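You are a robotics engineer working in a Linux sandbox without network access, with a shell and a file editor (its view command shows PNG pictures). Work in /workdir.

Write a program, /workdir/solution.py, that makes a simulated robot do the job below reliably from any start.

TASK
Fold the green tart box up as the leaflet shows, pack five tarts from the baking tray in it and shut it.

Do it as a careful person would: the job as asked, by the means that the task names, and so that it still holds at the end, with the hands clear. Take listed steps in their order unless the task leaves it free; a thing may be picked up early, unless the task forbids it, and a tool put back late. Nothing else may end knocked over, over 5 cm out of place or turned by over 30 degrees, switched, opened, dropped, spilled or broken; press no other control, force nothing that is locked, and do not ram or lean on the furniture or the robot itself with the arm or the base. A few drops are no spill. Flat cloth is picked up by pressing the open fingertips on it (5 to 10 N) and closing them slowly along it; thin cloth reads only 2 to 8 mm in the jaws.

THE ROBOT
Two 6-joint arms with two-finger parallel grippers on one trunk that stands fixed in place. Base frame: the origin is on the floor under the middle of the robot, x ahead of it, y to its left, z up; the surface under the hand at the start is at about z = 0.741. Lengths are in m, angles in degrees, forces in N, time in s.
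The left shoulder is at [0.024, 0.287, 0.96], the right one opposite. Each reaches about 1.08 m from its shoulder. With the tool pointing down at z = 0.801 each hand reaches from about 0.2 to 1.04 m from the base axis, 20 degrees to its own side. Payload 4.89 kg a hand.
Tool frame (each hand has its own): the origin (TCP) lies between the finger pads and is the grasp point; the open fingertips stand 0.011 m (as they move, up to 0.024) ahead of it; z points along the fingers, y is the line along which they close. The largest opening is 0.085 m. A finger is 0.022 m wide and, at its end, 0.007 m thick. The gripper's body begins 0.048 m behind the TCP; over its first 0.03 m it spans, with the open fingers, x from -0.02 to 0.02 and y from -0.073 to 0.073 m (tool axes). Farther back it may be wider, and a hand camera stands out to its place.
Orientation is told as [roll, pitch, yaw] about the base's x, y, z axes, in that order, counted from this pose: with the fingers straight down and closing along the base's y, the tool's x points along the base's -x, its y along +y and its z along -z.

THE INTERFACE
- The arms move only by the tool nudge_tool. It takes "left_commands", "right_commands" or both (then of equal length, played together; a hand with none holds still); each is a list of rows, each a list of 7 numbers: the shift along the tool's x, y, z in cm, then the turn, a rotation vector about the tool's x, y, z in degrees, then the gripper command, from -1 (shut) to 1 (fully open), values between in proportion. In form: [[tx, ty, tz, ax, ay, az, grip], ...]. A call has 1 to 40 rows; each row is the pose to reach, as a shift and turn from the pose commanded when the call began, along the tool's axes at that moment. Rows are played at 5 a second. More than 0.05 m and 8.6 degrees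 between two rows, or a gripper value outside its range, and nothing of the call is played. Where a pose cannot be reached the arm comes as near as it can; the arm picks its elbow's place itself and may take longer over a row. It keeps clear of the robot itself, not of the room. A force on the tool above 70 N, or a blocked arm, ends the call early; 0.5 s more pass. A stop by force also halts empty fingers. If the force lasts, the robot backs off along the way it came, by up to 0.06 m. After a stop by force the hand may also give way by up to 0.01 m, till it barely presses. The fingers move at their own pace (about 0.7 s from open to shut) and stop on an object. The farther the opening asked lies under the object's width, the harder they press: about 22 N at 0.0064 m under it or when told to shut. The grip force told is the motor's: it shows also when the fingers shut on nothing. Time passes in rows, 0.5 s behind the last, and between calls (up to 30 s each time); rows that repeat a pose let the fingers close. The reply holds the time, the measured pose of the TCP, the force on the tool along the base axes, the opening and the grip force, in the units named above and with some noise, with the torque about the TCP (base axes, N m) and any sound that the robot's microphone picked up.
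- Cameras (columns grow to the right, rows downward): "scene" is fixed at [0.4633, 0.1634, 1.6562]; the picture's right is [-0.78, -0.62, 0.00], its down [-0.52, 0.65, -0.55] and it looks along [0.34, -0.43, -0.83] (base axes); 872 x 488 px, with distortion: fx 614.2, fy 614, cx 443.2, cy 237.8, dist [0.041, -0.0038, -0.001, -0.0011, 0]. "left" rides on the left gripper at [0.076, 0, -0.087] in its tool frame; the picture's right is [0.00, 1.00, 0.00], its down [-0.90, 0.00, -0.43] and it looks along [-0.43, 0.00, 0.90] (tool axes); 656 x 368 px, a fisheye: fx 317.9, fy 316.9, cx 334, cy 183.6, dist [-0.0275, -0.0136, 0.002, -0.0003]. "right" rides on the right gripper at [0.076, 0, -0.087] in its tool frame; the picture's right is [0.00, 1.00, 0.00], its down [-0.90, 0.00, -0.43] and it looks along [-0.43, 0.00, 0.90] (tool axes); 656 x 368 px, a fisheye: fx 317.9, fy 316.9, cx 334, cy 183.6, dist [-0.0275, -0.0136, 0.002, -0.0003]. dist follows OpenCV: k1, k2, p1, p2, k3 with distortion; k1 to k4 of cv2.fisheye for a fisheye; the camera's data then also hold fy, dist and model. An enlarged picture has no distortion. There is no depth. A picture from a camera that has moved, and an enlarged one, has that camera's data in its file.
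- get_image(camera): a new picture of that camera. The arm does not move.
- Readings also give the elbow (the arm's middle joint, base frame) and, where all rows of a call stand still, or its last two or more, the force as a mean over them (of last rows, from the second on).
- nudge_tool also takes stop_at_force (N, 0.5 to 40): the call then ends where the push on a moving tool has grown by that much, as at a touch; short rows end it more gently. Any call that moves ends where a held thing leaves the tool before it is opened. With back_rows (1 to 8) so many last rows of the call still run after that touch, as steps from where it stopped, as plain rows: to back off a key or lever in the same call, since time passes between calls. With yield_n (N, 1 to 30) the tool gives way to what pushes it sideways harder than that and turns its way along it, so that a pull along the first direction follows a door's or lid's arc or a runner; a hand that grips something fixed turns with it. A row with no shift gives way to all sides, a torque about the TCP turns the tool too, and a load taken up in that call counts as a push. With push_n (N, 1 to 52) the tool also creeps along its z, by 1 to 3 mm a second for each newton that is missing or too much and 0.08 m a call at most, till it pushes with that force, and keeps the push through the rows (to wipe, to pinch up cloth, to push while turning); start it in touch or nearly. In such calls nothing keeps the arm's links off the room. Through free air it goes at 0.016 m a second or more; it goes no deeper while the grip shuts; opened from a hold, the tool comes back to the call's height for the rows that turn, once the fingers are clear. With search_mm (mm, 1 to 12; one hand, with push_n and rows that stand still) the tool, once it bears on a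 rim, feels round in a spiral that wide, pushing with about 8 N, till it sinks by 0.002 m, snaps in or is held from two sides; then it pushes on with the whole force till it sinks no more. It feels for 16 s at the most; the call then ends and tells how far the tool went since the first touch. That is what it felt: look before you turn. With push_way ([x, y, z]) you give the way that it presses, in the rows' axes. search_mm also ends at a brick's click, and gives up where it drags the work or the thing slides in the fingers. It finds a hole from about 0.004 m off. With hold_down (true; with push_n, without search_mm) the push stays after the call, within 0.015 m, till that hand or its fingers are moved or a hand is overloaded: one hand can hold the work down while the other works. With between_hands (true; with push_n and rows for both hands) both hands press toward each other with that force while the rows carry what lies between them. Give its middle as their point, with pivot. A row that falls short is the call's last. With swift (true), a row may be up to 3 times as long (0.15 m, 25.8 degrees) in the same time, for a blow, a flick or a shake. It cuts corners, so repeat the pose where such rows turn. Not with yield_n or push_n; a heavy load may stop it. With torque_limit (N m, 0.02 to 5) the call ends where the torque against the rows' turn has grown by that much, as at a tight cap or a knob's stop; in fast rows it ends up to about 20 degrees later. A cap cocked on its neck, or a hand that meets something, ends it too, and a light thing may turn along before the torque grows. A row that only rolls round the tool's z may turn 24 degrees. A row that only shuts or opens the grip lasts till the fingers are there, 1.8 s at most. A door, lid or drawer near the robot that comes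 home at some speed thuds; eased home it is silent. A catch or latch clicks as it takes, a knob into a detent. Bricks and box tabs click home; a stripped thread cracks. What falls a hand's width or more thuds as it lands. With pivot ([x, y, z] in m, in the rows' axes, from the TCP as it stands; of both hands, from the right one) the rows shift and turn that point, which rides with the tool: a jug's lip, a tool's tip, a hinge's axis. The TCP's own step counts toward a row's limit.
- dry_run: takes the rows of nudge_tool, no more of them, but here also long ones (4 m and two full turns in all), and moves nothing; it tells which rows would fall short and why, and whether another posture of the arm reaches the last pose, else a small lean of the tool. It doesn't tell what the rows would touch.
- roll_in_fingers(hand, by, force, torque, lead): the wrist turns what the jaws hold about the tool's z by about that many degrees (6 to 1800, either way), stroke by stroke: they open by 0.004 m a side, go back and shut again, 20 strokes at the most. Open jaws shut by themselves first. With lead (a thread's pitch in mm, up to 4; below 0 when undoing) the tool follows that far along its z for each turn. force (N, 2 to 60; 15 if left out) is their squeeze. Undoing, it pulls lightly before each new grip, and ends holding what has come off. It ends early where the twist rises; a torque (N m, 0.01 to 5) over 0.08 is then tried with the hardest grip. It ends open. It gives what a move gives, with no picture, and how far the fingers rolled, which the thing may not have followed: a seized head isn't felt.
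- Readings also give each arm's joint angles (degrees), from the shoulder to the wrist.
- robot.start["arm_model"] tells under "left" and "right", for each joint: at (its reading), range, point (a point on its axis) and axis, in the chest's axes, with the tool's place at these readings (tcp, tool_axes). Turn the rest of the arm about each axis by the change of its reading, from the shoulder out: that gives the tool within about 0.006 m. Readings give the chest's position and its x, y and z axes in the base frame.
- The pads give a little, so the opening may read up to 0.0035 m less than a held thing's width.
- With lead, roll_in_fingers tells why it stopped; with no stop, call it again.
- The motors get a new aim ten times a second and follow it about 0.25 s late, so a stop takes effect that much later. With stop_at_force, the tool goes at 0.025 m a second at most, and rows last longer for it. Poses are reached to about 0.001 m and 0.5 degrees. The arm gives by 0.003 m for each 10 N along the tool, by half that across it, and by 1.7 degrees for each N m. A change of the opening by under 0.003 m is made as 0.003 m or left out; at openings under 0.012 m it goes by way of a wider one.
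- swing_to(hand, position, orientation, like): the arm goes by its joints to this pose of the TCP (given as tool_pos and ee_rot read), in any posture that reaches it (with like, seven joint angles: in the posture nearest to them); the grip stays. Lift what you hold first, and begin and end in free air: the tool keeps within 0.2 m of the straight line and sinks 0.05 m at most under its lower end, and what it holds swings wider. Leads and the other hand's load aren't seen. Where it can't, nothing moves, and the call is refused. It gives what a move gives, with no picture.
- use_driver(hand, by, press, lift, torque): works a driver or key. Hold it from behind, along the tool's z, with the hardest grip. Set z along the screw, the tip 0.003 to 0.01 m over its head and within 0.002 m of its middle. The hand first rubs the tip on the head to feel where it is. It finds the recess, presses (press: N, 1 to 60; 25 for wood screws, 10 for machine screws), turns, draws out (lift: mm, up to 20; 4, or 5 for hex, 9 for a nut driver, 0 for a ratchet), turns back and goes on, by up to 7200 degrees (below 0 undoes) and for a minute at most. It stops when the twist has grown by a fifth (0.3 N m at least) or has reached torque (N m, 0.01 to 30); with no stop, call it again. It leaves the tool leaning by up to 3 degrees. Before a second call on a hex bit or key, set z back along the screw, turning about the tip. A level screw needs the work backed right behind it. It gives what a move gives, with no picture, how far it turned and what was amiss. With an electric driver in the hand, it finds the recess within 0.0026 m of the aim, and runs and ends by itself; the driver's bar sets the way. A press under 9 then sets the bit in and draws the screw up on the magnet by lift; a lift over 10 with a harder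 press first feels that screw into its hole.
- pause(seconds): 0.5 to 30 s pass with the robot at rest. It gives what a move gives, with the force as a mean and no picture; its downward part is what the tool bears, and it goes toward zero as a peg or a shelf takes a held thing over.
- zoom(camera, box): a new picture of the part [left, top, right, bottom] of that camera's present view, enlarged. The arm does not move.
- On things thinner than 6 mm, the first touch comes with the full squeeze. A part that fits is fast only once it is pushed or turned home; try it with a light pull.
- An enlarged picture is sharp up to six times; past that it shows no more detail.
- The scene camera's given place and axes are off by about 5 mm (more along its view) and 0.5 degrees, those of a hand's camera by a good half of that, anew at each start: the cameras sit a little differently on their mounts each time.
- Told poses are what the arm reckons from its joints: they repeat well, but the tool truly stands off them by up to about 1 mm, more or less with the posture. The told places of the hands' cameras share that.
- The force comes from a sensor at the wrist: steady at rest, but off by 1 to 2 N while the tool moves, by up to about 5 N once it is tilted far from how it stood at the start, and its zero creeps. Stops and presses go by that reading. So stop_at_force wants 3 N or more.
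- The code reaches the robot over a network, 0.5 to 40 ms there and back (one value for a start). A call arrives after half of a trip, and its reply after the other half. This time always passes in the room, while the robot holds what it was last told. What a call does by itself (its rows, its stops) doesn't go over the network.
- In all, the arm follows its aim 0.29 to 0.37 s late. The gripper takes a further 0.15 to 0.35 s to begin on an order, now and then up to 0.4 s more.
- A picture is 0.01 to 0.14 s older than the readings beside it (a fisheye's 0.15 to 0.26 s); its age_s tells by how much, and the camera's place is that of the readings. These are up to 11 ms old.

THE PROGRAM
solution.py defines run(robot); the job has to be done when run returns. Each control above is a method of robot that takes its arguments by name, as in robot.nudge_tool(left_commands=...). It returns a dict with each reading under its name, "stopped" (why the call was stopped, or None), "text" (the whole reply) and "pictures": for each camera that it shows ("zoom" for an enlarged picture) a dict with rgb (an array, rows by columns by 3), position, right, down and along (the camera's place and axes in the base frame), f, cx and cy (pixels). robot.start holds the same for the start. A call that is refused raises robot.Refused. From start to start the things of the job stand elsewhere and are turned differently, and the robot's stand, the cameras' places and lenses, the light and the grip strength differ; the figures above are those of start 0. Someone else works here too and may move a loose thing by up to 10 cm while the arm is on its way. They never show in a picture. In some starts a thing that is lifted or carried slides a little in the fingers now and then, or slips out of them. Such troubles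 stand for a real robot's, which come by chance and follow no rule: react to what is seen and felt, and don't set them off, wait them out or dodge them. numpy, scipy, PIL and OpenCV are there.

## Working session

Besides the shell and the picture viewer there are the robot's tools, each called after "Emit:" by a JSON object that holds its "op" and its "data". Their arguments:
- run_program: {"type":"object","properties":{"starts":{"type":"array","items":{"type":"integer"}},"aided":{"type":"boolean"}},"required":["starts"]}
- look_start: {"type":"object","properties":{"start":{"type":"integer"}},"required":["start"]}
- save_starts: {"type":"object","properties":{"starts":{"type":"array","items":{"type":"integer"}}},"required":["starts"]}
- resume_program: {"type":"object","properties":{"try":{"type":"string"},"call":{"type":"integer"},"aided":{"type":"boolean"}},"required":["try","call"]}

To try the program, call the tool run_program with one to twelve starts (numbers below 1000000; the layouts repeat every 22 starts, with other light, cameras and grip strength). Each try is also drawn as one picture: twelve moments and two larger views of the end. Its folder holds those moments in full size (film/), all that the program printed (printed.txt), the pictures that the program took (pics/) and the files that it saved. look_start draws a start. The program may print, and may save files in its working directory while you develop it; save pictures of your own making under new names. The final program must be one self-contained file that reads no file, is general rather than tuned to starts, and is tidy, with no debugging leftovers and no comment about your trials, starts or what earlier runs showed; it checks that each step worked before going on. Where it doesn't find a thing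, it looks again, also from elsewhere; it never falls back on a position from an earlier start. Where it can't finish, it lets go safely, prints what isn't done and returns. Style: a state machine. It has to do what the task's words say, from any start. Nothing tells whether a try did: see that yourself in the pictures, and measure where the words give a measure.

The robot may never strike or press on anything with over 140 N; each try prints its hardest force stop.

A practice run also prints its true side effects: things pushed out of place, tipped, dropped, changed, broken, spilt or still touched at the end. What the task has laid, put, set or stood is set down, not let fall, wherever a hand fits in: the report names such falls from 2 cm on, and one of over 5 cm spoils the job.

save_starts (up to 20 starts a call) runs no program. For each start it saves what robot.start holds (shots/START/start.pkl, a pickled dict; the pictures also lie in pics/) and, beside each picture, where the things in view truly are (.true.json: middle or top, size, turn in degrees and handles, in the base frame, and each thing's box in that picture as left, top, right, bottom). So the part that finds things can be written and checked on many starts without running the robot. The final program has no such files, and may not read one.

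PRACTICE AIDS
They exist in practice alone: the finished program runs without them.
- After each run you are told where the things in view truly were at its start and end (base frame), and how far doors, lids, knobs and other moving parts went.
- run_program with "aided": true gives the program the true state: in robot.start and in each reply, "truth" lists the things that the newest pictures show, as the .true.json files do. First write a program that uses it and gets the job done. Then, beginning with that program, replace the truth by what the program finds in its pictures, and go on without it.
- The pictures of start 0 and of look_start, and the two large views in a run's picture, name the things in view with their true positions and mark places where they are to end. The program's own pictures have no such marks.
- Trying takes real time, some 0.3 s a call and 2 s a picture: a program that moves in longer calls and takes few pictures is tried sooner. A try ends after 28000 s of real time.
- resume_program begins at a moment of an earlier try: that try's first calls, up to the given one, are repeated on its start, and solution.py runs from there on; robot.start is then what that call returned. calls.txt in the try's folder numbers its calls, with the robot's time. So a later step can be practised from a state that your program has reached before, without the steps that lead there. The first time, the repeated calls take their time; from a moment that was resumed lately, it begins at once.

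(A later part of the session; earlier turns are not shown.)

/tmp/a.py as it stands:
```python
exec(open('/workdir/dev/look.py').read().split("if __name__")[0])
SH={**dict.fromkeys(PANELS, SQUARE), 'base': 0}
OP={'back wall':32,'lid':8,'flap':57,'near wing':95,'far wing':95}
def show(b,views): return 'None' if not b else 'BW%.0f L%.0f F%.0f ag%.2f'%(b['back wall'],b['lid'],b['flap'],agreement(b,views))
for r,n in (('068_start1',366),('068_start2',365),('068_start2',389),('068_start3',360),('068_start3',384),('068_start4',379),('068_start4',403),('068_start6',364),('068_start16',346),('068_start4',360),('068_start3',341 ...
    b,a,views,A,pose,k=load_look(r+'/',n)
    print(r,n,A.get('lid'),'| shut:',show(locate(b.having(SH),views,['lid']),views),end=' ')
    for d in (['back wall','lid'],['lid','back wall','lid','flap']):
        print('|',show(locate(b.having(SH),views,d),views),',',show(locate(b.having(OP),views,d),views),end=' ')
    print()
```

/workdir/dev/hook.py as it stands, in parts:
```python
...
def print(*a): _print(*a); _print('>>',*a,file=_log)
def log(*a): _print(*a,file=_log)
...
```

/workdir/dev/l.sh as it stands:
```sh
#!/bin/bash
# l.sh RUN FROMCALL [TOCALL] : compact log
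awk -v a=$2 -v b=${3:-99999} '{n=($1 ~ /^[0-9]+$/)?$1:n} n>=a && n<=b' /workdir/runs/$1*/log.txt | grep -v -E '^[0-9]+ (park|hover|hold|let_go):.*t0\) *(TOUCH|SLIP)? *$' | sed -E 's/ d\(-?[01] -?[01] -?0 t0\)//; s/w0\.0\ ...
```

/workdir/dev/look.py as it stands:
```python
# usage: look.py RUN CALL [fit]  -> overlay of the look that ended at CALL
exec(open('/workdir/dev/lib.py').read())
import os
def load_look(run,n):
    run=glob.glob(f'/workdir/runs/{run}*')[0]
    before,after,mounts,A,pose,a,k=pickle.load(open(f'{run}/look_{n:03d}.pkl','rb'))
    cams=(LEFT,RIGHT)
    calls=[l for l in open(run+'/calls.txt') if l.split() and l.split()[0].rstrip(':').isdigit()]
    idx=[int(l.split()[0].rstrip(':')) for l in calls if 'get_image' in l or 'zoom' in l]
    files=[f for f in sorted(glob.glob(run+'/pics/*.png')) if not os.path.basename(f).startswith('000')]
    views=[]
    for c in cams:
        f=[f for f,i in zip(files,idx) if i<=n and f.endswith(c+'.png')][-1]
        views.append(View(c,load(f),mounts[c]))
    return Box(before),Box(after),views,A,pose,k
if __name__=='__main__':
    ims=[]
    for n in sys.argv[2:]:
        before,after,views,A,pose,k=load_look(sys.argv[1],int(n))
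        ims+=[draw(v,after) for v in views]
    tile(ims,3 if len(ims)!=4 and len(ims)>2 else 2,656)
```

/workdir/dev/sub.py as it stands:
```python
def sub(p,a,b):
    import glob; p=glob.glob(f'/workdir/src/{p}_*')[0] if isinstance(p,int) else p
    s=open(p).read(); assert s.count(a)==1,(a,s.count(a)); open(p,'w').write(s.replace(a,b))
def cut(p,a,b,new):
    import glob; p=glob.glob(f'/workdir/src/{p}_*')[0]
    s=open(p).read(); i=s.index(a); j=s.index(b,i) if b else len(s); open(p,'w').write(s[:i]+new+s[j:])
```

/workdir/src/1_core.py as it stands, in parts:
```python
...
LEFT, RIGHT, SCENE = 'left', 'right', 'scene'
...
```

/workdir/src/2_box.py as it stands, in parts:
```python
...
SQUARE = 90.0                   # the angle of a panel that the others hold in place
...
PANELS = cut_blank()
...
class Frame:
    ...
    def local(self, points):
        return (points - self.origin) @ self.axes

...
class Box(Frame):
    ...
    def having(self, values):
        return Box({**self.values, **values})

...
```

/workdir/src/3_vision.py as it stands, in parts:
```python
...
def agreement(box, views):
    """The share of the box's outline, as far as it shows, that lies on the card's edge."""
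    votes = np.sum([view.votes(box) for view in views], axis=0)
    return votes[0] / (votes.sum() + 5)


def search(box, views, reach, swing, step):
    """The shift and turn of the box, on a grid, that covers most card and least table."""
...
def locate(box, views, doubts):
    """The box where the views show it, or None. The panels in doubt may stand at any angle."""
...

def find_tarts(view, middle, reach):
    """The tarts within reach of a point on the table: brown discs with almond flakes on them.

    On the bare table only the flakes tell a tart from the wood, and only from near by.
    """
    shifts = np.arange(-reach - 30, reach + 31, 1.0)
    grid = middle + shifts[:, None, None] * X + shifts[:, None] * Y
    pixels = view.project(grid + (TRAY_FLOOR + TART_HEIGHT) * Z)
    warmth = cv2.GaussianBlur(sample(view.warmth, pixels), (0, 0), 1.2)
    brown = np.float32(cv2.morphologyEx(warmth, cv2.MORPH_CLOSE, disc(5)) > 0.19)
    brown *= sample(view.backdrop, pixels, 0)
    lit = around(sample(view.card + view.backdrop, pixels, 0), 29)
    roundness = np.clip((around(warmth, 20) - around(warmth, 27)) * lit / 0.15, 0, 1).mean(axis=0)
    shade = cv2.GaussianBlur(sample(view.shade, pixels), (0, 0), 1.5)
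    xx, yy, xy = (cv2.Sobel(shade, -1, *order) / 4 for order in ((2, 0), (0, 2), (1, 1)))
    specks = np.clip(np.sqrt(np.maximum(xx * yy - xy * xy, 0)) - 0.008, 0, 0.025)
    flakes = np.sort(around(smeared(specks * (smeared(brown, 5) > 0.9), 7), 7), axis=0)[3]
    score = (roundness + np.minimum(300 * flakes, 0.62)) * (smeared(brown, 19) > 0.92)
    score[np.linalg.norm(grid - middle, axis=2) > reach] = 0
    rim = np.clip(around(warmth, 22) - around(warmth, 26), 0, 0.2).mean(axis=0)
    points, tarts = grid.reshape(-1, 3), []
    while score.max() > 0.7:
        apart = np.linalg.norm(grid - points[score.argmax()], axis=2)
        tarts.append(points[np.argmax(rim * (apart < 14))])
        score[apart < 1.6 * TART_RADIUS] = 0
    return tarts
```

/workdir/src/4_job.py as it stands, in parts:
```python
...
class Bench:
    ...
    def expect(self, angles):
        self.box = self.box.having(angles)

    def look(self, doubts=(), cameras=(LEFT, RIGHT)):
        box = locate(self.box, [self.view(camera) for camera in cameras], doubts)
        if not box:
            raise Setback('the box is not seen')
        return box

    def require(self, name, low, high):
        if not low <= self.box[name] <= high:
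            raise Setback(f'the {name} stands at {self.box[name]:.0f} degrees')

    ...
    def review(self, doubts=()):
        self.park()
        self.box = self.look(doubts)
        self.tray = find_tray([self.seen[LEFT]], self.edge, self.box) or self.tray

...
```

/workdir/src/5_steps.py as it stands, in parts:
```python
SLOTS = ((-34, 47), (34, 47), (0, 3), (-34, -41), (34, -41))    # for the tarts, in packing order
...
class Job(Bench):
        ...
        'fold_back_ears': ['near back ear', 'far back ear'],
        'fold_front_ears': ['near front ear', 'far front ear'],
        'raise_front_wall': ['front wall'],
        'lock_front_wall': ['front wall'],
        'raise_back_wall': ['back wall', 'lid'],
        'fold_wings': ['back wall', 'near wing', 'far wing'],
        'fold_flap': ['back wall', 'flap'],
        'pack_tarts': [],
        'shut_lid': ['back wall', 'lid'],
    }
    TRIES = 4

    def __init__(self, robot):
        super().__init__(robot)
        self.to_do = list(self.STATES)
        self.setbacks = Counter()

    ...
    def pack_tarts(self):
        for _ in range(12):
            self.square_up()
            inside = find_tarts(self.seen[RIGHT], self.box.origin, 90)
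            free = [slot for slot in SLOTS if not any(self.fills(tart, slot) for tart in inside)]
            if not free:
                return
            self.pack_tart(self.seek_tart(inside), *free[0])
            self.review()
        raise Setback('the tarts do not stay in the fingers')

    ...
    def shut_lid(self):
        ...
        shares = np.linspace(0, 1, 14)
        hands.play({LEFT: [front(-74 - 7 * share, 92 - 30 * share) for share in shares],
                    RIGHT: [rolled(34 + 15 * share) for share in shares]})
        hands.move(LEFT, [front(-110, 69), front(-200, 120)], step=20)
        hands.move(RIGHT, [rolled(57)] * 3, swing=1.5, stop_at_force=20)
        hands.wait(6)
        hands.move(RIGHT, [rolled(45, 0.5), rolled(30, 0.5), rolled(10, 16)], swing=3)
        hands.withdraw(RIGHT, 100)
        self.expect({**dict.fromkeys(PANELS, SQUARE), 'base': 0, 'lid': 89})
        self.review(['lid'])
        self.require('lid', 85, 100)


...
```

```bash
cd /workdir && sed -i "s#run=glob.glob(f'/workdir/runs/{run}\*')\[0\]#run=sorted(glob.glob(f'/workdir/runs/{run}*'))[0]#" dev/look.py && sed -i "s#r+'/'#r#" /tmp/a.py && python3 /tmp/a.py
```

```text
068_start1 366 91.9 | shut: BW90 L90 F90 ag0.98 | BW90 L90 F90 ag0.98 , BW80 L90 F63 ag0.95 | BW90 L90 F88 ag0.98 , BW89 L86 F62 ag0.99 
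068_start2 365 91.7 | shut: BW90 L90 F90 ag0.98 | BW90 L90 F90 ag0.98 , BW79 L90 F60 ag0.91 | BW90 L90 F88 ag0.98 , BW88 L90 F68 ag0.98 
068_start2 389 93.0 | shut: BW90 L90 F90 ag0.98 | BW90 L90 F90 ag0.98 , BW79 L90 F60 ag0.92 | BW90 L90 F88 ag0.98 , BW90 L85 F67 ag0.98 
068_start3 360 91.8 | shut: BW90 L90 F90 ag0.98 | BW90 L90 F90 ag0.98 , BW80 L90 F63 ag0.93 | BW90 L90 F88 ag0.98 , BW89 L86 F67 ag0.98 
068_start3 384 92.3 | shut: BW90 L90 F90 ag0.98 | BW90 L90 F90 ag0.98 , BW80 L90 F64 ag0.90 | BW90 L90 F88 ag0.98 , BW90 L86 F66 ag0.98 
068_start4 379 93.5 | shut: BW90 L90 F90 ag0.98 | BW90 L90 F90 ag0.98 , BW80 L90 F60 ag0.96 | BW90 L90 F88 ag0.98 , BW86 L90 F63 ag0.98 
068_start4 403 94.4 | shut: BW90 L90 F90 ag0.98 | BW90 L90 F90 ag0.98 , BW80 L90 F60 ag0.95 | BW90 L90 F88 ag0.98 , BW86 L90 F64 ag0.98 
068_start6 364 92.0 | shut: BW90 L90 F90 ag0.98 | BW90 L90 F90 ag0.98 , BW80 L90 F63 ag0.94 | BW90 L90 F88 ag0.98 , BW89 L86 F66 ag0.98 
068_start16 346 7.2 | shut: BW90 L90 F90 ag0.75 | BW0 L41 F90 ag0.78 , BW32 L9 F54 ag0.94 | BW0 L41 F48 ag0.86 , BW32 L8 F54 ag0.95 
068_start4 360 7.5 | shut: BW90 L90 F90 ag0.80 | BW0 L46 F90 ag0.88 , BW33 L7 F54 ag0.98 | BW0 L44 F42 ag0.91 , BW33 L7 F55 ag0.98 
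068_start3 341 7.7 | shut: BW90 L90 F90 ag0.82 | BW0 L46 F90 ag0.89 , BW32 L7 F55 ag0.95 | BW0 L44 F37 ag0.93 , BW32 L7 F55 ag0.95 
```

```bash
cd /workdir && cat > /tmp/a.py <<'E'
exec(open('/workdir/dev/look.py').read().split("if __name")[0])
def show(b,views): return 'None' if not b else 'BW%.0f L%.0f F%.0f ag%.2f'%(b['back wall'],b['lid'],b['flap'],agreement(b,views))
for r,n in (('068_start1',366),('068_start2',365),('068_start2',389),('068_start3',360),('068_start3',384),('068_start4',379),('068_start4',403),('068_start6',364),('068_start16',346),('068_start4',360),('068_start3',341)):
    b,a,views,A,pose,k=load_look(r,n)
    print(r,n,A.get('lid'),end=' ')
    for OP in ({'back wall':45,'lid':45,'flap':90,'near wing':95,'far wing':95},{'back wall':32,'lid':8,'flap':90,'near wing':95,'far wing':95}):
      for d in (['back wall','lid','flap'],):
        print('|',show(locate(b.having(OP),views,d),views),end=' ')
    print()
E
python3 /tmp/a.py; grep -h -A12 'TOUCH\|LID9[0-9]' runs/047*/printed.txt | tail -8 | cut -c1-250
```

```text
068_start1 366 91.9 | BW90 L85 F88 ag0.98 | BW78 L90 F92 ag0.88 
068_start2 365 91.7 | BW90 L87 F88 ag0.98 | BW79 L90 F92 ag0.90 
068_start2 389 93.0 | BW90 L87 F88 ag0.98 | BW79 L90 F92 ag0.91 
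068_start3 360 91.8 | BW90 L85 F88 ag0.99 | BW78 L90 F92 ag0.89 
068_start3 384 92.3 | BW90 L85 F88 ag0.98 | BW78 L90 F92 ag0.89 
068_start4 379 93.5 | BW90 L85 F88 ag0.98 | BW80 L90 F92 ag0.95 
068_start4 403 94.4 | BW90 L86 F88 ag0.98 | BW79 L90 F92 ag0.95 
068_start6 364 92.0 | BW90 L85 F88 ag0.98 | BW79 L90 F96 ag0.93 
068_start16 346 7.2 | BW23 L19 F51 ag0.94 | BW32 L8 F55 ag0.95 
068_start4 360 7.5 | BW31 L10 F53 ag0.97 | BW34 L5 F56 ag0.98 
068_start3 341 7.7 | BW26 L15 F51 ag0.95 | BW31 L7 F56 ag0.96 
    L [0.02, 0.13, -0.38]
t57 #182 F [-2.8  1.2  2.6] at [ 0.  92.1 52.3] w0.0 BW90 FL91 LID92 RB90 RW98 box[0 0 0] 0 t0
    L [0.2, 0.18, -0.43]
t59 #183 F [-1.1  2.9  8.2] at [-0.1 92.  54.2] w0.0 BW90 FL91 LID92 RB90 RW98 box[0 0 0] 0 t0
    L [0.64, 0.21, -0.29]
t45 #187 F [-2.1  0.4  1.1] at [-0.1 92.5 52. ] w0.0 BW89 FL95 LID81 LW103 RB90 RW98 box[ 1 -1  0] 0 t0
t30 #188 F [-1.8  0.1 -0.1] at [ 0.4 92.3 51.5] w0.0 BW85 FL91 LID71 LW103 RB89 RW98 box[ 1 -6  0] 0 t0
t10 #189 F [-0.6 -0.2  0.2] at [ -0.3 103.2  51.4] w0.0 BW76 LID57 LW103 RB89 RW98 box[ 1 -6  1] 0 t0
```

```bash
cd /workdir && cat > /tmp/e.py <<'E'
exec(open('/workdir/dev/sub.py').read())
sub(3,'def find_tarts(view, middle, reach):','def find_tarts(view, middle, reach, least_score=0.7):')
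sub(3,'while score.max() > 0.7:','while score.max() > least_score:')
sub(5,'''            inside = find_tarts(self.seen[RIGHT], self.box.origin, 90)
''','''            # In the green box nothing else can be taken for a tart.
            inside = find_tarts(self.seen[RIGHT], self.box.origin, 88, least_score=0.3)
''')
sub(5,'''        self.expect({**dict.fromkeys(PANELS, SQUARE), 'base': 0, 'lid': 89})
        self.review(['lid'])
        self.require('lid', 85, 100)
''','''        # A lid that is not held springs back half way; the look has to show otherwise.
        self.expect({'back wall': 45, 'lid': 45, 'flap': SQUARE})
        self.review(self.STATES['shut_lid'])
        for name in ('back wall', 'lid'):
            self.require(name, 80, 100)
''')
sub(5,"""'shut_lid': ['back wall', 'lid'],""","""'shut_lid': ['back wall', 'lid', 'flap'],""")
E
python3 /tmp/e.py; cat > /tmp/a.py <<'E'
exec(open('/workdir/dev/look.py').read().split("if __name")[0])
for r in sorted(glob.glob('runs/068_*')):
    L=open(r+'/log.txt').read()
    a=int(re.search(r'===== pack_tarts (\d+)',L)[1]); m=re.search(r'===== shut_lid (\d+)',L); b=int(m[1]) if m else 999
    print(r,end=' ')
    for f in sorted(glob.glob(r+'/look_*')):
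        n=int(f[-7:-4])
        if a<=n<=b:
            _,box,views,A,pose,k=load_look(r[5:],n)
            if 'cameras' in k: continue
            T=find_tarts(views[1],box.origin,88,0.3)
            print([int(min(np.linalg.norm(box.local(t)[:2]-s) for s in SLOTS)) for t in T],end=' ')
    print()
E
python3 /tmp/a.py
```

```text
runs/068_start1 [] [1] [1, 1] [2, 0, 1] [1, 0, 1, 1] [1, 1, 1, 2, 0] 
runs/068_start16 [] [0] [0, 3] [0, 3] [4, 1, 2] [2, 4, 1, 2] [3, 2, 3, 3, 3] [2, 2, 2, 3, 3] 
runs/068_start2 [] [3] [1, 3] [4, 2, 1] [3, 2, 1, 2] [2, 1, 3, 2, 3] 
runs/068_start3 [] [2] [3, 3] [4, 2, 2] [4, 2, 2, 2] [2, 2, 4, 2] [3, 2, 4, 2, 1] 
runs/068_start4 [] [3] [2, 1] [1, 1, 2] [1, 1, 2, 1] [1, 1, 2, 1] [1, 2, 1, 1, 3] 
runs/068_start6 [] [1] [1, 1] [2, 1, 1] [2, 1, 1, 1] [0, 1, 2, 1, 2] 
```

```bash
cd /workdir && dev/l.sh 068_start3 314 332 | cut -c1-150; echo;  dev/l.sh 068_start4 328 352 | cut -c1-150; cat dev/x1.py
```

```text
  LOOK 316 (690 -165 183.2) err(0.5 -1.3 -0.8|0.2) ag0.96
317 seek_tart:1260 L(-289.2 -363.8 99.7)w83.2/0.0 F(0 0 0)
319 pack_tart:1270 L(-285.4 -363.6 48.4)w61.1/0.1 F(0 1 -0) T(-243 -312 15)
321 pack_tart:1273 L(-285.5 -363.7 108.7)w61.1/0.1 F(0 0 -0)
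  LOOK 324 (690 -165 183.2) err(0.7 -1.3 -0.8|0.2) ag0.95
325 seek_tart:1260 L(-242.6 -310.3 100.1)w85.1/0.2 F(1 0 0)
327 pack_tart:1270 L(-239.9 -310.8 47.8)w61.1/0.0 F(0 0 -0)
329 pack_tart:1272 L(-240.3 -310.8 15.7)w61.1/0.1 F(0 0 0)
330 pack_tart:1278 L(-240.0 -310.9 15.8)w51.2/0.1 F(0 1 -1)
331 pack_tart:1278 L(-240.1 -310.8 15.5)w46.9/1.8 F(0 1 0) T(-240 -310 15)
332 pack_tart:1283 L(-240.4 -311.5 73.7)w46.9/0.9 F(0 1 -1) T(-242 -311 73)
  LOOK 333 (690 -165 183.1) err(0.7 -1.0 -0.8|0.1) ag0.97

329 seek_tart:1260 L(-173.8 -414.1 100.7)w85.2/0.0 F(-1 0 -0)
331 pack_tart:1270 L(-174.1 -413.0 48.2)w61.2/0.2 F(0 0 -0)
333 pack_tart:1272 L(-173.5 -413.3 15.0)w61.2/0.1 F(0 0 0)
334 pack_tart:1278 L(-173.7 -413.3 14.9)w51.2/0.0 F(0 0 -0)
335 pack_tart:1278 L(-173.8 -413.0 15.2)w47.3/1.7 F(0 0 -0)
336 pack_tart:1283 L(-173.4 -413.6 73.1)w47.3/1.9 F(0 0 -1) T(-174 -413 74)
  LOOK 337 (690 -157 189.6) err(-0.1 -1.6 0.2|-0.4) ag0.96
338 pack_tart:1289 L(-5.2 -114.4 74.3)w46.4/0.2 F(-1 0 -1) T(-14 -137 12) SLIP
339 pack_tart:1289 L(34.6 -42.3 73.7)w46.4/0.2 F(-1 0 -1)
  LOOK 343 (690 -158 189.7) err(0.6 -0.8 0.2|-0.3) ag0.98
344 seek_tart:1260 L(-10.3 -136.5 100.2)w84.8/0.1 F(0 -1 -1)
346 pack_tart:1270 L(-11.9 -135.1 47.7)w61.2/0.0 F(0 0 -0)
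348 pack_tart:1272 L(-11.6 -134.6 14.9)w60.7/0.0 F(0 0 0)
349 pack_tart:1278 L(-11.1 -134.5 15.4)w52.0/0.1 F(0 -1 0)
350 pack_tart:1278 L(-11.2 -134.1 15.6)w46.4/1.5 F(0 -1 -0)
351 pack_tart:1283 L(-11.1 -134.3 73.2)w46.4/1.2 F(0 0 -1) T(-12 -136 70)
  LOOK 352 (690 -157 189.6) err(0.4 -1.2 0.2|0.0) ag0.96
def start_at(robot,run,state,look,n):
    spy=_Spy(robot,n); job=Job(spy); spy.job=job
    d,box,edge,pics,aim,tare,reply,clicks=pickle.load(open('/workdir/runs/%s/state_%03d.pkl'%(run,state),'rb'))
    job.__dict__.update(d); job.edge=Frame(*edge); job.tray=Frame(*d['_tray']); job.hands.tare=tare
    job.box=Box(box).placed(Box(pickle.load(open('/workdir/runs/%s/look_%03d.pkl'%(run,look),'rb'))[1]))
    return job
def steps(hands,hand,poses,step,n=3,**k):
    path=between(hands.aim[hand],poses,step,8)
    for i in range(0,len(path),n):
        if hands.play({hand:path[i:i+n]},**k): break
```

```bash
cd /workdir && cat > solution.py <<'E'
import numpy as np
def run(robot):
    def p(r,t=''): print(t,r['clock'],r['left_opening'],r['left_grasp_force'],r['stopped'])
    p(robot.start,'start')
    g=2*46.3/85-1
    r=robot.nudge_tool(left_commands=[[0,0,0.0,0,0,0,g]]); p(r,'close')
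    print([l for l in r['text'].split('\n') if not l.startswith(('left','right','chest','clock'))])
    for i in range(10):
        p(robot.pause(seconds=0.5))
    for k in range(12):
        r=robot.nudge_tool(left_commands=[[0,0,0.0,0,0,0,2*51.3/85-1]]*5); p(r,'open')
        r=robot.nudge_tool(left_commands=[[0,0,0.0,0,0,0,g]]*5); p(r,'close')
E
```

```text
(no output)
```

Emit:
{"op": "resume_program", "data": {"try": "068_start16", "call": 287, "aided": true}}

```text
start 16: the program ran to its end; ended at 718 s after 35 calls; force stops 0; side effects: tart is still touched; picture: runs/069_start16/film.png
truly, at the start (base frame, m): green tart box middle [0.74, -0.173, 0.744], turned 143.0 degrees; tart middle [0.745, 0.114, 0.757], turned -81.0 degrees; green tart box inside top [0.739, -0.175, 0.745], turned 143.0 degrees; tart middle [0.893, 0.084, 0.757], turned 79.0 degrees; tart middle [0.907, 0.155, 0.757], turned 129.0 degrees; tart middle [0.819, 0.099, 0.757], turned 179.0 degrees; tart middle [0.833, 0.169, 0.757], turned -131.0 degrees; green tart box right back ear middle [0.581, -0.2, 0.744], turned to 0.0 degrees (shut 90.0, open 0.0); green tart box back wall middle [0.67, -0.267, 0.744], turned to -0.0 degrees (shut 90.0, open 0.0); green tart box right side middle [0.65, -0.106, 0.744], turned to 0.0 degrees (shut 90.0, open 0.0); green tart box right lid wing middle [0.52, -0.299, 0.744], turned to 0.0 degrees (shut 90.0, open 0.0); green tart box lid middle [0.604, -0.357, 0.744], turned to -0.0 degrees (shut 90.0, open 0.0); green tart box left back ear middle [0.761, -0.334, 0.744], turned to 0.0 degrees (shut 90.0, open 0.0); green tart box left side middle [0.83, -0.24, 0.744], turned to -0.0 degrees (shut 90.0, open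 0.0); green tart box right front ear middle [0.721, -0.012, 0.744], turned to -0.0 degrees (shut 90.0, open 0.0); green tart box front wall middle [0.81, -0.079, 0.744], turned to -0.0 degrees (shut 90.0, open 0.0)
truly, at the end (base frame, m): green tart box middle [0.69, -0.173, 0.744], turned 172.0 degrees; tart middle [0.716, -0.223, 0.756], turned -126.0 degrees; green tart box inside top [0.69, -0.175, 0.745], turned 172.0 degrees; tart middle [0.649, -0.216, 0.756], turned 128.0 degrees; tart middle [0.907, 0.155, 0.757], turned 129.0 degrees; tart middle [0.894, 0.081, 0.757], turned 79.0 degrees; tart middle [0.833, 0.169, 0.757], turned -131.0 degrees; baking tray middle [0.826, 0.134, 0.747], turned 79.0 degrees; green tart box lid flap middle [0.654, -0.437, 0.902], turned to 56.7 degrees (shut 90.0, open 0.0); green tart box left lid wing middle [0.743, -0.374, 0.844], turned to 95.4 degrees (shut 90.0, open 0.0); green tart box left front ear middle [0.759, -0.093, 0.77], turned to 89.6 degrees (shut 90.0, open 0.0); green tart box lid middle [0.662, -0.373, 0.826], turned to 7.2 degrees (shut 90.0, open 0.0); green tart box right lid wing middle [0.584, -0.352, 0.844], turned to 95.0 degrees (shut 90.0, open 0.0); green tart box front wall middle [0.702, -0.082, 0.77], turned to 89.4 degrees (shut 90.0, open 0.0); green tart box wall top middle [0.702, -0.085, 0.795], turned to 86.2 degrees (shut 90.0, open 0.0); green tart box inner wall middle [0.701, -0.089, 0.77], turned to 93.0 degrees (shut 90.0, open 0.0)
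truly, parts that move: green tart box right back ear turns from 90 (shut) to 0 (open) degrees: 0 at the start, -53.4 to 151.2 on the way, 83.7 at the end; green tart box back wall turns from 90 (shut) to 0 (open) degrees: -0 at the start, -0.1 to 90.5 on the way, 32.3 at the end; green tart box right side turns from 90 (shut) to 0 (open) degrees: 0 at the start, 0 to 153.2 on the way, 88.9 at the end; green tart box right lid wing turns from 90 (shut) to 0 (open) degrees: 0 at the start, 0 to 162.7 on the way, 95 at the end; green tart box lid turns from 90 (shut) to 0 (open) degrees: -0 at the start, -1.4 to 19.8 on the way, 7.2 at the end; green tart box left back ear turns from 90 (shut) to 0 (open) degrees: 0 at the start, -43.9 to 149.6 on the way, 83.7 at the end; green tart box left side turns from 90 (shut) to 0 (open) degrees: -0 at the start, -0 to 150.8 on the way, 88.9 at the end; green tart box right front ear turns from 90 (shut) to 0 (open) degrees: -0 at the start, -53.4 to 151.8 on the way, 89.6 at the end
start 654.0 0.052 0.0 None
close 656.0 0.0472 0.7 None
[]
 657.0 0.0456 15.8 None
 658.0 0.048 2.7 None
 659.1 0.0476 1.6 None
 660.1 0.0476 1.1 None
 661.1 0.0476 1.2 None
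 662.2 0.0476 0.6 None
 663.2 0.0476 1.2 None
 664.3 0.0476 0.9 None
 665.3 0.0476 1.0 None
 666.3 0.0476 1.5 None
open 668.2 0.0512 0.1 None
close 670.2 0.0472 1.7 None
open 672.1 0.052 0.1 None
close 674.9 0.0476 1.0 None
open 677.0 0.0512 0.1 None
close 678.9 0.0472 1.8 None
open 681.0 0.052 0.1 None
close 683.7 0.0468 0.8 stopped in row 5 (left hand): the held thing left the tool; the commanded pose is now the measured one
open 685.6 0.0516 0.0 None
close 687.5 0.0476 1.2 None
open 689.4 0.0512 0.0 None
close 691.5 0.0472 0.9 None
open 693.5 0.052 0.0 None
close 696.2 0.0452 0.1 None
open 698.8 0.0512 0.1 None
close 700.9 0.0476 1.3 None
open 702.8 0.052 0.1 None
close 704.9 0.0472 1.9 None
open 707.0 0.052 0.1 None
close 709.7 0.0488 4.7 stopped in row 5 (left hand): the held thing left the tool; the commanded pose is now the measured one
open 711.4 0.052 0.2 None
close 714.2 0.0476 0.5 None
open 716.1 0.052 0.1 None
close 718.2 0.0472 1.3 None
```

```bash
cd /workdir && cat > solution.py <<'E'
import numpy as np, time
def run(robot):
    G=lambda w:2*w/85-1
    def read():
        r=robot.dry_run(left_commands=[[0,0,0,0,0,0,0]])
        return r if 'left_opening' in r else robot.get_image(camera='left')
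    print(list(robot.dry_run(left_commands=[[0,0,0,0,0,0,0]]).keys()))
    for w in (46.3,46.3,46.3):
        t0=read()['clock']
        r=robot.nudge_tool(left_commands=[[0,0,0.0,0,0,0,G(w)]],right_commands=[[0.2,0,0,0,0,0,1]])
        o=[]
        while r['clock']-t0<4:
            o.append('%.1f:%.1f/%.0f'%(r['clock']-t0,1000*r['left_opening'],r['left_grasp_force']))
            time.sleep(0.07); r=read()
        print(w,*o)
        robot.nudge_tool(left_commands=[[0,0,0.0,0,0,0,G(w+5)]]*5)
E
```

```text
(no output)
```

Emit:
{"op": "resume_program", "data": {"try": "068_start16", "call": 287}}

```text
start 16: the program crashed; ended at 654 s after 3 calls; force stops 0; side effects: none; picture: runs/070_start16/film.png
truly, at the start (base frame, m): green tart box middle [0.74, -0.173, 0.744], turned 143.0 degrees; tart middle [0.745, 0.114, 0.757], turned -81.0 degrees; green tart box inside top [0.739, -0.175, 0.745], turned 143.0 degrees; tart middle [0.893, 0.084, 0.757], turned 79.0 degrees; tart middle [0.907, 0.155, 0.757], turned 129.0 degrees; tart middle [0.819, 0.099, 0.757], turned 179.0 degrees; tart middle [0.833, 0.169, 0.757], turned -131.0 degrees; green tart box right back ear middle [0.581, -0.2, 0.744], turned to 0.0 degrees (shut 90.0, open 0.0); green tart box back wall middle [0.67, -0.267, 0.744], turned to -0.0 degrees (shut 90.0, open 0.0); green tart box right side middle [0.65, -0.106, 0.744], turned to 0.0 degrees (shut 90.0, open 0.0); green tart box right lid wing middle [0.52, -0.299, 0.744], turned to 0.0 degrees (shut 90.0, open 0.0); green tart box lid middle [0.604, -0.357, 0.744], turned to -0.0 degrees (shut 90.0, open 0.0); green tart box left back ear middle [0.761, -0.334, 0.744], turned to 0.0 degrees (shut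 90.0, open 0.0); green tart box left side middle [0.83, -0.24, 0.744], turned to -0.0 degrees (shut 90.0, open 0.0); green tart box right front ear middle [0.721, -0.012, 0.744], turned to -0.0 degrees (shut 90.0, open 0.0); green tart box front wall middle [0.81, -0.079, 0.744], turned to -0.0 degrees (shut 90.0, open 0.0)
truly, at the end (base frame, m): green tart box middle [0.69, -0.173, 0.744], turned 172.0 degrees; tart middle [0.716, -0.223, 0.756], turned -126.0 degrees; green tart box inside top [0.69, -0.175, 0.745], turned 172.0 degrees; tart middle [0.649, -0.216, 0.756], turned 128.0 degrees; tart middle [0.907, 0.155, 0.757], turned 129.0 degrees; tart middle [0.893, 0.084, 0.757], turned 79.0 degrees; tart middle [0.833, 0.169, 0.757], turned -131.0 degrees; baking tray middle [0.826, 0.134, 0.747], turned 79.0 degrees; green tart box lid flap middle [0.654, -0.437, 0.902], turned to 56.7 degrees (shut 90.0, open 0.0); green tart box left lid wing middle [0.743, -0.374, 0.844], turned to 95.4 degrees (shut 90.0, open 0.0); green tart box lid middle [0.662, -0.373, 0.826], turned to 7.2 degrees (shut 90.0, open 0.0); green tart box right lid wing middle [0.584, -0.352, 0.844], turned to 95.0 degrees (shut 90.0, open 0.0); green tart box front wall middle [0.702, -0.082, 0.77], turned to 89.4 degrees (shut 90.0, open 0.0); green tart box wall top middle [0.702, -0.085, 0.795], turned to 86.2 degrees (shut 90.0, open 0.0); green tart box inner wall middle [0.701, -0.089, 0.77], turned to 93.0 degrees (shut 90.0, open 0.0); green tart box left back ear middle [0.735, -0.271, 0.77], turned to 83.7 degrees (shut 90.0, open 0.0)
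truly, parts that move: green tart box right back ear turns from 90 (shut) to 0 (open) degrees: 0 at the start, 0 to 0 on the way, 0 at the end; green tart box back wall turns from 90 (shut) to 0 (open) degrees: -0 at the start, -0 to -0 on the way, -0 at the end; green tart box right side turns from 90 (shut) to 0 (open) degrees: 0 at the start, 0 to 0 on the way, 0 at the end; green tart box right lid wing turns from 90 (shut) to 0 (open) degrees: 0 at the start, 0 to 95 on the way, 95 at the end; green tart box lid turns from 90 (shut) to 0 (open) degrees: -0 at the start, -0 to 7.2 on the way, 7.2 at the end; green tart box left back ear turns from 90 (shut) to 0 (open) degrees: 0 at the start, 0 to 83.7 on the way, 83.7 at the end; green tart box left side turns from 90 (shut) to 0 (open) degrees: -0 at the start, -0 to -0 on the way, -0 at the end; green tart box right front ear turns from 90 (shut) to 0 (open) degrees: -0 at the start, -0 to -0 on the way, -0 at the end
['stopped', 'text', 'every row is in reach', 'pictures']
Traceback (most recent call last):
  File "solution.py", line 9, in run
    t0=read()['clock']
       ~~~~~~^^^^^^^^^
KeyError: 'clock'
```

```bash
cd /workdir && cat > solution.py <<'E'
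import numpy as np, time
def run(robot):
    G=lambda w:2*w/85-1
    for w in (47.7,47.0,46.3,45.6):
      print('W',w)
      for k in range(10):
        r=robot.nudge_tool(left_commands=[[0,0,0.0,0,0,0,G(w+5)]]*5); t0=r['clock']
        r=robot.nudge_tool(left_commands=[[0,0,0.0,0,0,0,G(w)]])
        o=[]
        while r['clock']-t0<6.5:
            o.append('%.1f:%.1f/%.0f%s'%(r['clock']-t0,1000*r['left_opening'],r['left_grasp_force'],'S' if r['stopped'] else ''))
            r=robot.nudge_tool(left_commands=[[0,0,0.0,0,0,0,G(w)]])
        print(*o)
E
```

```text
(no output)
```

Emit:
{"op": "resume_program", "data": {"try": "068_start16", "call": 287}}

```text
start 16: the program ran to its end; ended at 1004 s after 308 calls; force stops 0; side effects: tart is still touched; picture: runs/071_start16/film.png
truly, at the start (base frame, m): green tart box middle [0.74, -0.173, 0.744], turned 143.0 degrees; tart middle [0.745, 0.114, 0.757], turned -81.0 degrees; green tart box inside top [0.739, -0.175, 0.745], turned 143.0 degrees; tart middle [0.893, 0.084, 0.757], turned 79.0 degrees; tart middle [0.907, 0.155, 0.757], turned 129.0 degrees; tart middle [0.819, 0.099, 0.757], turned 179.0 degrees; tart middle [0.833, 0.169, 0.757], turned -131.0 degrees; green tart box right back ear middle [0.581, -0.2, 0.744], turned to 0.0 degrees (shut 90.0, open 0.0); green tart box back wall middle [0.67, -0.267, 0.744], turned to -0.0 degrees (shut 90.0, open 0.0); green tart box right side middle [0.65, -0.106, 0.744], turned to 0.0 degrees (shut 90.0, open 0.0); green tart box right lid wing middle [0.52, -0.299, 0.744], turned to 0.0 degrees (shut 90.0, open 0.0); green tart box lid middle [0.604, -0.357, 0.744], turned to -0.0 degrees (shut 90.0, open 0.0);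 green tart box left back ear middle [0.761, -0.334, 0.744], turned to 0.0 degrees (shut 90.0, open 0.0); green tart box left side middle [0.83, -0.24, 0.744], turned to -0.0 degrees (shut 90.0, open 0.0); green tart box right front ear middle [0.721, -0.012, 0.744], turned to -0.0 degrees (shut 90.0, open 0.0); green tart box front wall middle [0.81, -0.079, 0.744], turned to -0.0 degrees (shut 90.0, open 0.0)
truly, at the end (base frame, m): green tart box middle [0.69, -0.173, 0.744], turned 172.0 degrees; tart middle [0.716, -0.223, 0.756], turned -126.0 degrees; green tart box inside top [0.69, -0.175, 0.745], turned 172.0 degrees; tart middle [0.649, -0.216, 0.756], turned 128.0 degrees; tart middle [0.907, 0.154, 0.757], turned 129.0 degrees; tart middle [0.897, 0.081, 0.757], turned 79.0 degrees; tart middle [0.834, 0.169, 0.757], turned -131.0 degrees; baking tray middle [0.826, 0.134, 0.747], turned 79.0 degrees; green tart box lid flap middle [0.654, -0.437, 0.902], turned to 56.7 degrees (shut 90.0, open 0.0); green tart box left lid wing middle [0.743, -0.374, 0.844], turned to 95.4 degrees (shut 90.0, open 0.0); green tart box lid middle [0.662, -0.373, 0.826], turned to 7.2 degrees (shut 90.0, open 0.0); green tart box left front ear middle [0.759, -0.093, 0.77], turned to 89.6 degrees (shut 90.0, open 0.0); green tart box right lid wing middle [0.584, -0.352, 0.844], turned to 95.0 degrees (shut 90.0, open 0.0); green tart box front wall middle [0.702, -0.082, 0.77], turned to 89.4 degrees (shut 90.0, open 0.0); green tart box wall top middle [0.702, -0.085, 0.795], turned to 86.2 degrees (shut 90.0, open 0.0); green tart box inner wall middle [0.701, -0.089, 0.77], turned to 93.0 degrees (shut 90.0, open 0.0)
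truly, parts that move: green tart box right back ear turns from 90 (shut) to 0 (open) degrees: 0 at the start, 0 to 0 on the way, 0 at the end; green tart box back wall turns from 90 (shut) to 0 (open) degrees: -0 at the start, -0 to -0 on the way, -0 at the end; green tart box right side turns from 90 (shut) to 0 (open) degrees: 0 at the start, 0 to 0 on the way, 0 at the end; green tart box right lid wing turns from 90 (shut) to 0 (open) degrees: 0 at the start, 0 to 95 on the way, 95 at the end; green tart box lid turns from 90 (shut) to 0 (open) degrees: -0 at the start, -0 to 7.2 on the way, 7.2 at the end; green tart box left back ear turns from 90 (shut) to 0 (open) degrees: 0 at the start, 0 to 0 on the way, 0 at the end; green tart box left side turns from 90 (shut) to 0 (open) degrees: -0 at the start, -0 to -0 on the way, -0 at the end; green tart box right front ear turns from 90 (shut) to 0 (open) degrees: -0 at the start, -0 to -0 on the way, -0 at the end
4.8:48.4/1 5.7:48.4/2
2.0:48.0/1 2.9:48.0/0 3.8:48.0/1 4.8:48.0/0 5.7:48.0/1
1.1:48.4/1 2.0:48.4/1 2.9:48.4/1 3.8:48.4/1 4.7:48.4/1 5.6:48.4/1
1.1:47.2/15 2.0:48.4/1S 2.9:48.4/0 3.8:48.4/0 4.7:48.4/1 5.6:48.4/0
1.4:48.4/2 2.3:48.0/0 3.2:48.0/1 4.1:48.0/1 5.0:48.0/1 5.9:48.0/1
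1.1:48.4/0 2.0:48.4/1 2.9:48.4/1 3.9:48.4/1 4.8:48.4/1 5.7:48.4/0
1.3:46.8/16 2.0:48.8/2S 2.9:48.0/1 3.8:48.0/1 4.7:48.0/0 5.6:48.0/1
1.3:48.4/1 2.2:48.4/0 3.1:48.4/0 4.0:48.4/0 4.9:48.4/0 5.8:48.4/1
2.0:48.4/0S 2.9:48.4/1 3.8:48.4/1 4.7:48.4/0 5.6:48.4/0
1.7:49.2/0S 2.7:48.8/0 3.6:48.8/1 4.5:48.8/0 5.4:48.8/1 6.3:48.8/1
W 47.0
2.5:48.0/1 3.4:48.0/1 4.3:48.0/2 5.2:48.0/1 6.1:48.0/1
2.1:48.0/0S 3.0:48.0/1 3.9:48.0/1 4.8:48.0/1 5.7:48.0/1
1.4:47.6/2 2.3:47.6/1 3.2:47.6/1 4.1:47.6/1 5.0:47.6/1 5.9:47.6/1
1.3:48.0/1 2.2:48.0/1 3.2:48.0/1 4.1:48.0/1 5.0:48.0/1 5.9:48.0/1
1.3:47.6/2 2.2:47.6/1 3.1:47.6/1 4.0:47.6/1 4.9:47.6/1 5.8:47.6/1
1.3:48.4/1 2.2:48.0/1 3.1:48.0/1 4.0:48.0/1 4.9:48.0/1 5.8:48.0/1
1.1:48.0/2 2.1:47.6/1 3.0:47.6/1 3.9:47.6/0 4.8:47.6/2 5.7:47.6/1
1.3:48.4/1 3.0:46.4/0S 3.9:47.6/1 4.8:47.6/1 5.7:47.6/1
1.3:48.0/1 2.2:48.0/1 3.6:49.2/3S 4.5:48.0/1 5.4:47.6/2 6.3:47.6/0
2.0:47.6/6 3.3:56.8/0S 4.2:48.0/2 5.1:47.6/1 6.0:47.6/1
W 46.3
1.3:47.6/1 2.2:47.6/2 3.1:47.6/2 4.0:47.2/1 4.9:47.2/2 5.9:47.2/1
1.4:47.2/2 2.3:47.2/1 3.2:47.2/1 4.2:47.2/2 5.1:47.2/2 6.0:47.2/2
1.3:47.2/2 2.2:47.2/2 3.1:46.8/2 4.0:46.8/2 4.9:46.8/2 5.9:46.8/2
1.1:47.6/2 2.9:42.0/10 3.5:47.6/1S 4.4:47.6/1 5.3:47.6/1 6.2:47.6/1
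1.3:47.6/2 2.2:47.2/1 3.1:47.2/2 4.0:47.2/2 4.9:47.2/1 5.8:47.2/1
1.2:47.2/2 2.1:47.2/2 3.0:47.2/2 3.9:47.2/1 4.8:47.2/2 5.7:47.2/2
2.2:47.2/2 3.7:56.0/0S 4.6:47.2/2 5.5:47.2/2 6.4:47.2/1
1.1:47.6/1 2.7:47.2/1 3.6:47.2/1 4.5:47.2/1 5.4:47.2/1 6.4:47.2/2
1.3:47.2/2 2.2:47.2/1 3.1:47.2/1 4.0:47.2/1 4.9:47.2/2 5.8:47.2/1
1.3:47.6/1 2.9:47.2/1 3.8:47.2/2 4.8:47.2/2 5.7:47.2/1
W 45.6
1.3:47.2/2 2.9:46.8/2 3.8:46.8/1 4.7:46.8/2 5.6:46.8/2
1.1:47.2/2 2.0:46.8/2 2.9:46.8/2 3.8:46.8/2 4.8:46.8/2 5.7:46.8/1
1.3:46.8/2 2.2:46.4/1 3.1:46.4/2 4.0:46.4/2 4.9:46.8/2 5.8:46.4/2
1.4:46.8/3 2.3:46.4/2 3.2:46.4/1 4.1:46.4/1 5.0:46.4/2 5.9:46.4/2
1.1:46.8/3 2.0:46.4/1 3.0:46.4/2 3.9:46.4/1 4.8:46.4/1 5.7:46.4/2
1.3:47.2/2 3.2:46.8/1 4.1:46.4/2 5.0:46.4/2 5.9:46.4/1
1.3:46.8/2 2.2:46.4/2 3.1:46.4/2 4.1:46.4/2 5.0:46.4/2 5.9:46.4/2
2.4:43.2/14 3.1:55.6/0S 4.0:47.2/2 5.8:46.8/1
1.1:46.8/2 2.0:46.8/2 2.9:46.8/2 3.8:46.8/2 4.7:46.8/2 5.6:46.8/1
1.1:46.8/2 2.0:46.4/2 2.9:46.4/2 3.9:46.4/2 4.8:46.4/2 5.7:46.4/2
```

```bash
cd /workdir && cat > dev/grip.py <<'E'
import re,glob,sys
for r in sorted(glob.glob('runs/%s*'%sys.argv[1])):
    T={int(l.split()[0]):float(l.split()[1]) for l in open(r+'/calls.txt') if l[0].isdigit() and ' s ' in l}
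    o=[];prev=''
    for l in open(r+'/log.txt'):
        m=re.match(r'(\d+) pack_tart:\d+ .*?w(4\d\.\d)/([\d.]+)',l)
        if m: n=int(m[1]); o.append(('| ' if 'w5' in prev else '')+'%.1f'%(T[n]-T[n-1])+('S' if 'SLIP' in l else ''))
        if 'pack_tart' in l: prev=l
    print(r[5:],*o, 'grip',max(map(float,re.findall(r'w\d\.\d/([\d.]+)',open(r+'/log.txt').read()))))
E
python3 dev/grip.py 068
```

```text
068_start1 | 2.0 2.5 5.2 1.3 | 1.9 2.5 6.4 1.2 | 2.0 2.5 5.6 1.3 | 2.1 2.5 5.6 1.2 | 2.1 2.5 7.0 1.3 grip 32.2
068_start16 | 2.1 2.6 6.4 1.3 | 2.1 2.5 6.8 1.3 | 3.0 0.7S 2.1 | 1.9 2.5 6.3 1.3 | 2.1 2.5 6.2 1.3 | 2.1 2.5 7.0 1.3 grip 21.2
068_start2 | 2.0 2.5 4.6 1.2 | 1.9S 2.5 5.8 1.3 | 2.0 2.5 5.6 1.3 | 2.0 2.5 5.0 2.1 | 1.9 2.5 6.2 1.2 grip 35.7
068_start3 | 2.1 2.4 6.5 1.2 | 2.0 2.5 7.8 1.2 | 1.9 2.4 7.7 1.3 | 2.1 2.4 6.8 1.2 | 2.0 2.5 7.2 1.2 grip 37.9
068_start4 | 2.3 2.4 6.0 1.2 | 1.9 2.5 6.9 1.3 | 2.0 2.5 6.8 1.2 | 1.9 2.5 6.3 1.3 | 1.8 2.5 6.2S 1.9 | 2.1 2.4 2.5 1.3 grip 42.9
068_start6 | 1.9 2.5 6.0 1.3 | 1.8S 2.5 7.2 1.3 | 1.9 2.5 6.4 1.6 | 1.9 2.5 6.2 1.3 | 2.1 2.5 7.4 1.3 grip 30.0
```

```bash
cd /workdir && cat > solution.py <<'E'
import numpy as np, time
def run(robot):
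    G=lambda w:2*w/85-1
    for w in (46.3,):
      print('W',w)
      for k in range(40):
        r=robot.nudge_tool(left_commands=[[0,0,0.0,0,0,0,G(w+5)]]*5); t0=r['clock']
        r=robot.nudge_tool(left_commands=[[0,0,0.0,0,0,0,G(w)]])
        o=[]; odd=False; t=t0+0.5
        while r['clock']-t0<4.5:
            o.append('%.1f:%.1f/%.0f%s'%(r['clock']-t0,1000*r['left_opening'],r['left_grasp_force'],'S' if r['stopped'] else ''))
            odd|=bool(r['stopped']) or r['left_grasp_force']>3 or r['clock']-t>1.15; t=r['clock']
            r=robot.nudge_tool(left_commands=[[0,0,0.0,0,0,0,G(w)]])
        if odd or k%13==0: print(k,*o)
E
```

```text
(no output)
```

Emit:
{"op": "resume_program", "data": {"try": "068_start4", "call": 334}}

```text
start 4: the program ran to its end; ended at 1003 s after 244 calls; force stops 0; side effects: tart is still touched; picture: runs/072_start4/film.png
truly, at the start (base frame, m): green tart box middle [0.766, -0.144, 0.746], turned -173.0 degrees; tart middle [0.746, 0.22, 0.76], turned 62.0 degrees; green tart box inside top [0.766, -0.145, 0.748], turned -173.0 degrees; tart middle [0.792, 0.28, 0.76], turned 162.0 degrees; tart middle [0.803, 0.176, 0.76], turned 112.0 degrees; tart middle [0.757, 0.117, 0.76], turned 12.0 degrees; tart middle [0.7, 0.161, 0.76], turned -38.0 degrees; green tart box right side middle [0.655, -0.156, 0.746], turned to 0.0 degrees (shut 90.0, open 0.0); green tart box right back ear middle [0.668, -0.272, 0.746], turned to 0.0 degrees (shut 90.0, open 0.0); green tart box right front ear middle [0.642, -0.04, 0.746], turned to -0.0 degrees (shut 90.0, open 0.0); green tart box right lid wing middle [0.692, -0.386, 0.746], turned to 0.0 degrees (shut 90.0, open 0.0); green tart box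 back wall middle [0.78, -0.26, 0.746], turned to -0.0 degrees (shut 90.0, open 0.0); baking tray middle [0.775, 0.198, 0.75], turned -38.0 degrees; green tart box front wall middle [0.753, -0.027, 0.746], turned to -0.0 degrees (shut 90.0, open 0.0); green tart box lid middle [0.792, -0.371, 0.746], turned to 0.0 degrees (shut 90.0, open 0.0); green tart box wall top middle [0.75, 0.002, 0.746], turned to -0.0 degrees (shut 90.0, open 0.0)
truly, at the end (base frame, m): green tart box middle [0.691, -0.159, 0.746], turned -170.0 degrees; tart middle [0.734, -0.197, 0.759], turned -19.0 degrees; green tart box inside top [0.691, -0.16, 0.748], turned -170.0 degrees; tart middle [0.665, -0.209, 0.759], turned -71.0 degrees; tart middle [0.689, -0.16, 0.759], turned 75.0 degrees; tart middle [0.718, -0.112, 0.759], turned 19.0 degrees; tart middle [0.799, 0.273, 0.76], turned 162.0 degrees; baking tray middle [0.775, 0.198, 0.75], turned -38.0 degrees; green tart box lid flap middle [0.735, -0.42, 0.905], turned to 56.6 degrees (shut 90.0, open 0.0); green tart box left lid wing middle [0.801, -0.334, 0.846], turned to 96.4 degrees (shut 90.0, open 0.0); green tart box lid middle [0.724, -0.357, 0.829], turned to 7.5 degrees (shut 90.0, open 0.0); green tart box right lid wing middle [0.644, -0.361, 0.847], turned to 95.5 degrees (shut 90.0, open 0.0); green tart box left back ear middle [0.764, -0.239, 0.772], turned to 83.7 degrees (shut 90.0, open 0.0); green tart box back wall middle [0.71, -0.271, 0.76], turned to 32.3 degrees (shut 90.0, open 0.0); green tart box right back ear middle [0.648, -0.259, 0.772], turned to 83.7 degrees (shut 90.0, open 0.0); green tart box left side middle [0.777, -0.144, 0.772], turned to 88.9 degrees (shut 90.0, open 0.0)
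truly, parts that move: green tart box right side turns from 90 (shut) to 0 (open) degrees: 0 at the start, 0 to 153.9 on the way, 88.9 at the end; green tart box right back ear turns from 90 (shut) to 0 (open) degrees: 0 at the start, -55.8 to 151.9 on the way, 83.7 at the end; green tart box right front ear turns from 90 (shut) to 0 (open) degrees: -0 at the start, -55.8 to 150.4 on the way, 89.6 at the end; green tart box right lid wing turns from 90 (shut) to 0 (open) degrees: 0 at the start, 0 to 163.6 on the way, 95.5 at the end; green tart box back wall turns from 90 (shut) to 0 (open) degrees: -0 at the start, -0.2 to 90.5 on the way, 32.3 at the end; green tart box front wall turns from 90 (shut) to 0 (open) degrees: -0 at the start, -0 to 90.5 on the way, 89.4 at the end; green tart box lid turns from 90 (shut) to 0 (open) degrees: 0 at the start, -1.5 to 21.6 on the way, 7.5 at the end; green tart box wall top turns from 90 (shut) to 0 (open) degrees: -0 at the start, -0.5 to 97.9 on the way, 86.5 at the end
W 46.3
0 1.3:47.3/2 2.1:47.3/2 3.0:47.3/2 3.8:47.3/2
5 1.7:47.3/1S 2.6:47.3/1 3.4:47.3/1 4.3:47.3/2
7 1.8:47.3/1S 2.6:47.3/1 3.5:47.3/2 4.4:47.3/2
12 1.9:47.3/1S 2.7:47.3/1 3.6:47.3/2 4.4:47.3/1
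13 1.3:46.8/2 2.1:46.8/2 3.0:46.8/2 3.8:46.8/2
18 1.0:45.6/3 1.9:45.6/3 2.7:45.6/3 3.6:45.6/3 4.4:45.6/3
19 1.7:47.5/1S 2.6:47.5/2 3.4:47.5/2 4.3:47.5/1
21 1.7:45.6/3 2.5:45.6/4 3.4:45.6/3 4.2:45.6/3
23 2.0:47.3/1S 2.8:47.3/2 3.7:47.3/1
26 1.7:47.3/0S 2.6:47.3/2 3.4:47.3/1 4.3:47.3/1
28 1.8:47.3/1S 2.7:47.3/1 3.6:47.3/1 4.4:47.3/1
37 1.8:47.3/1S 2.7:46.8/1 3.5:46.8/0 4.4:46.8/2
39 1.5:45.6/2 2.3:46.0/2 3.2:46.0/1 4.0:46.0/2
```

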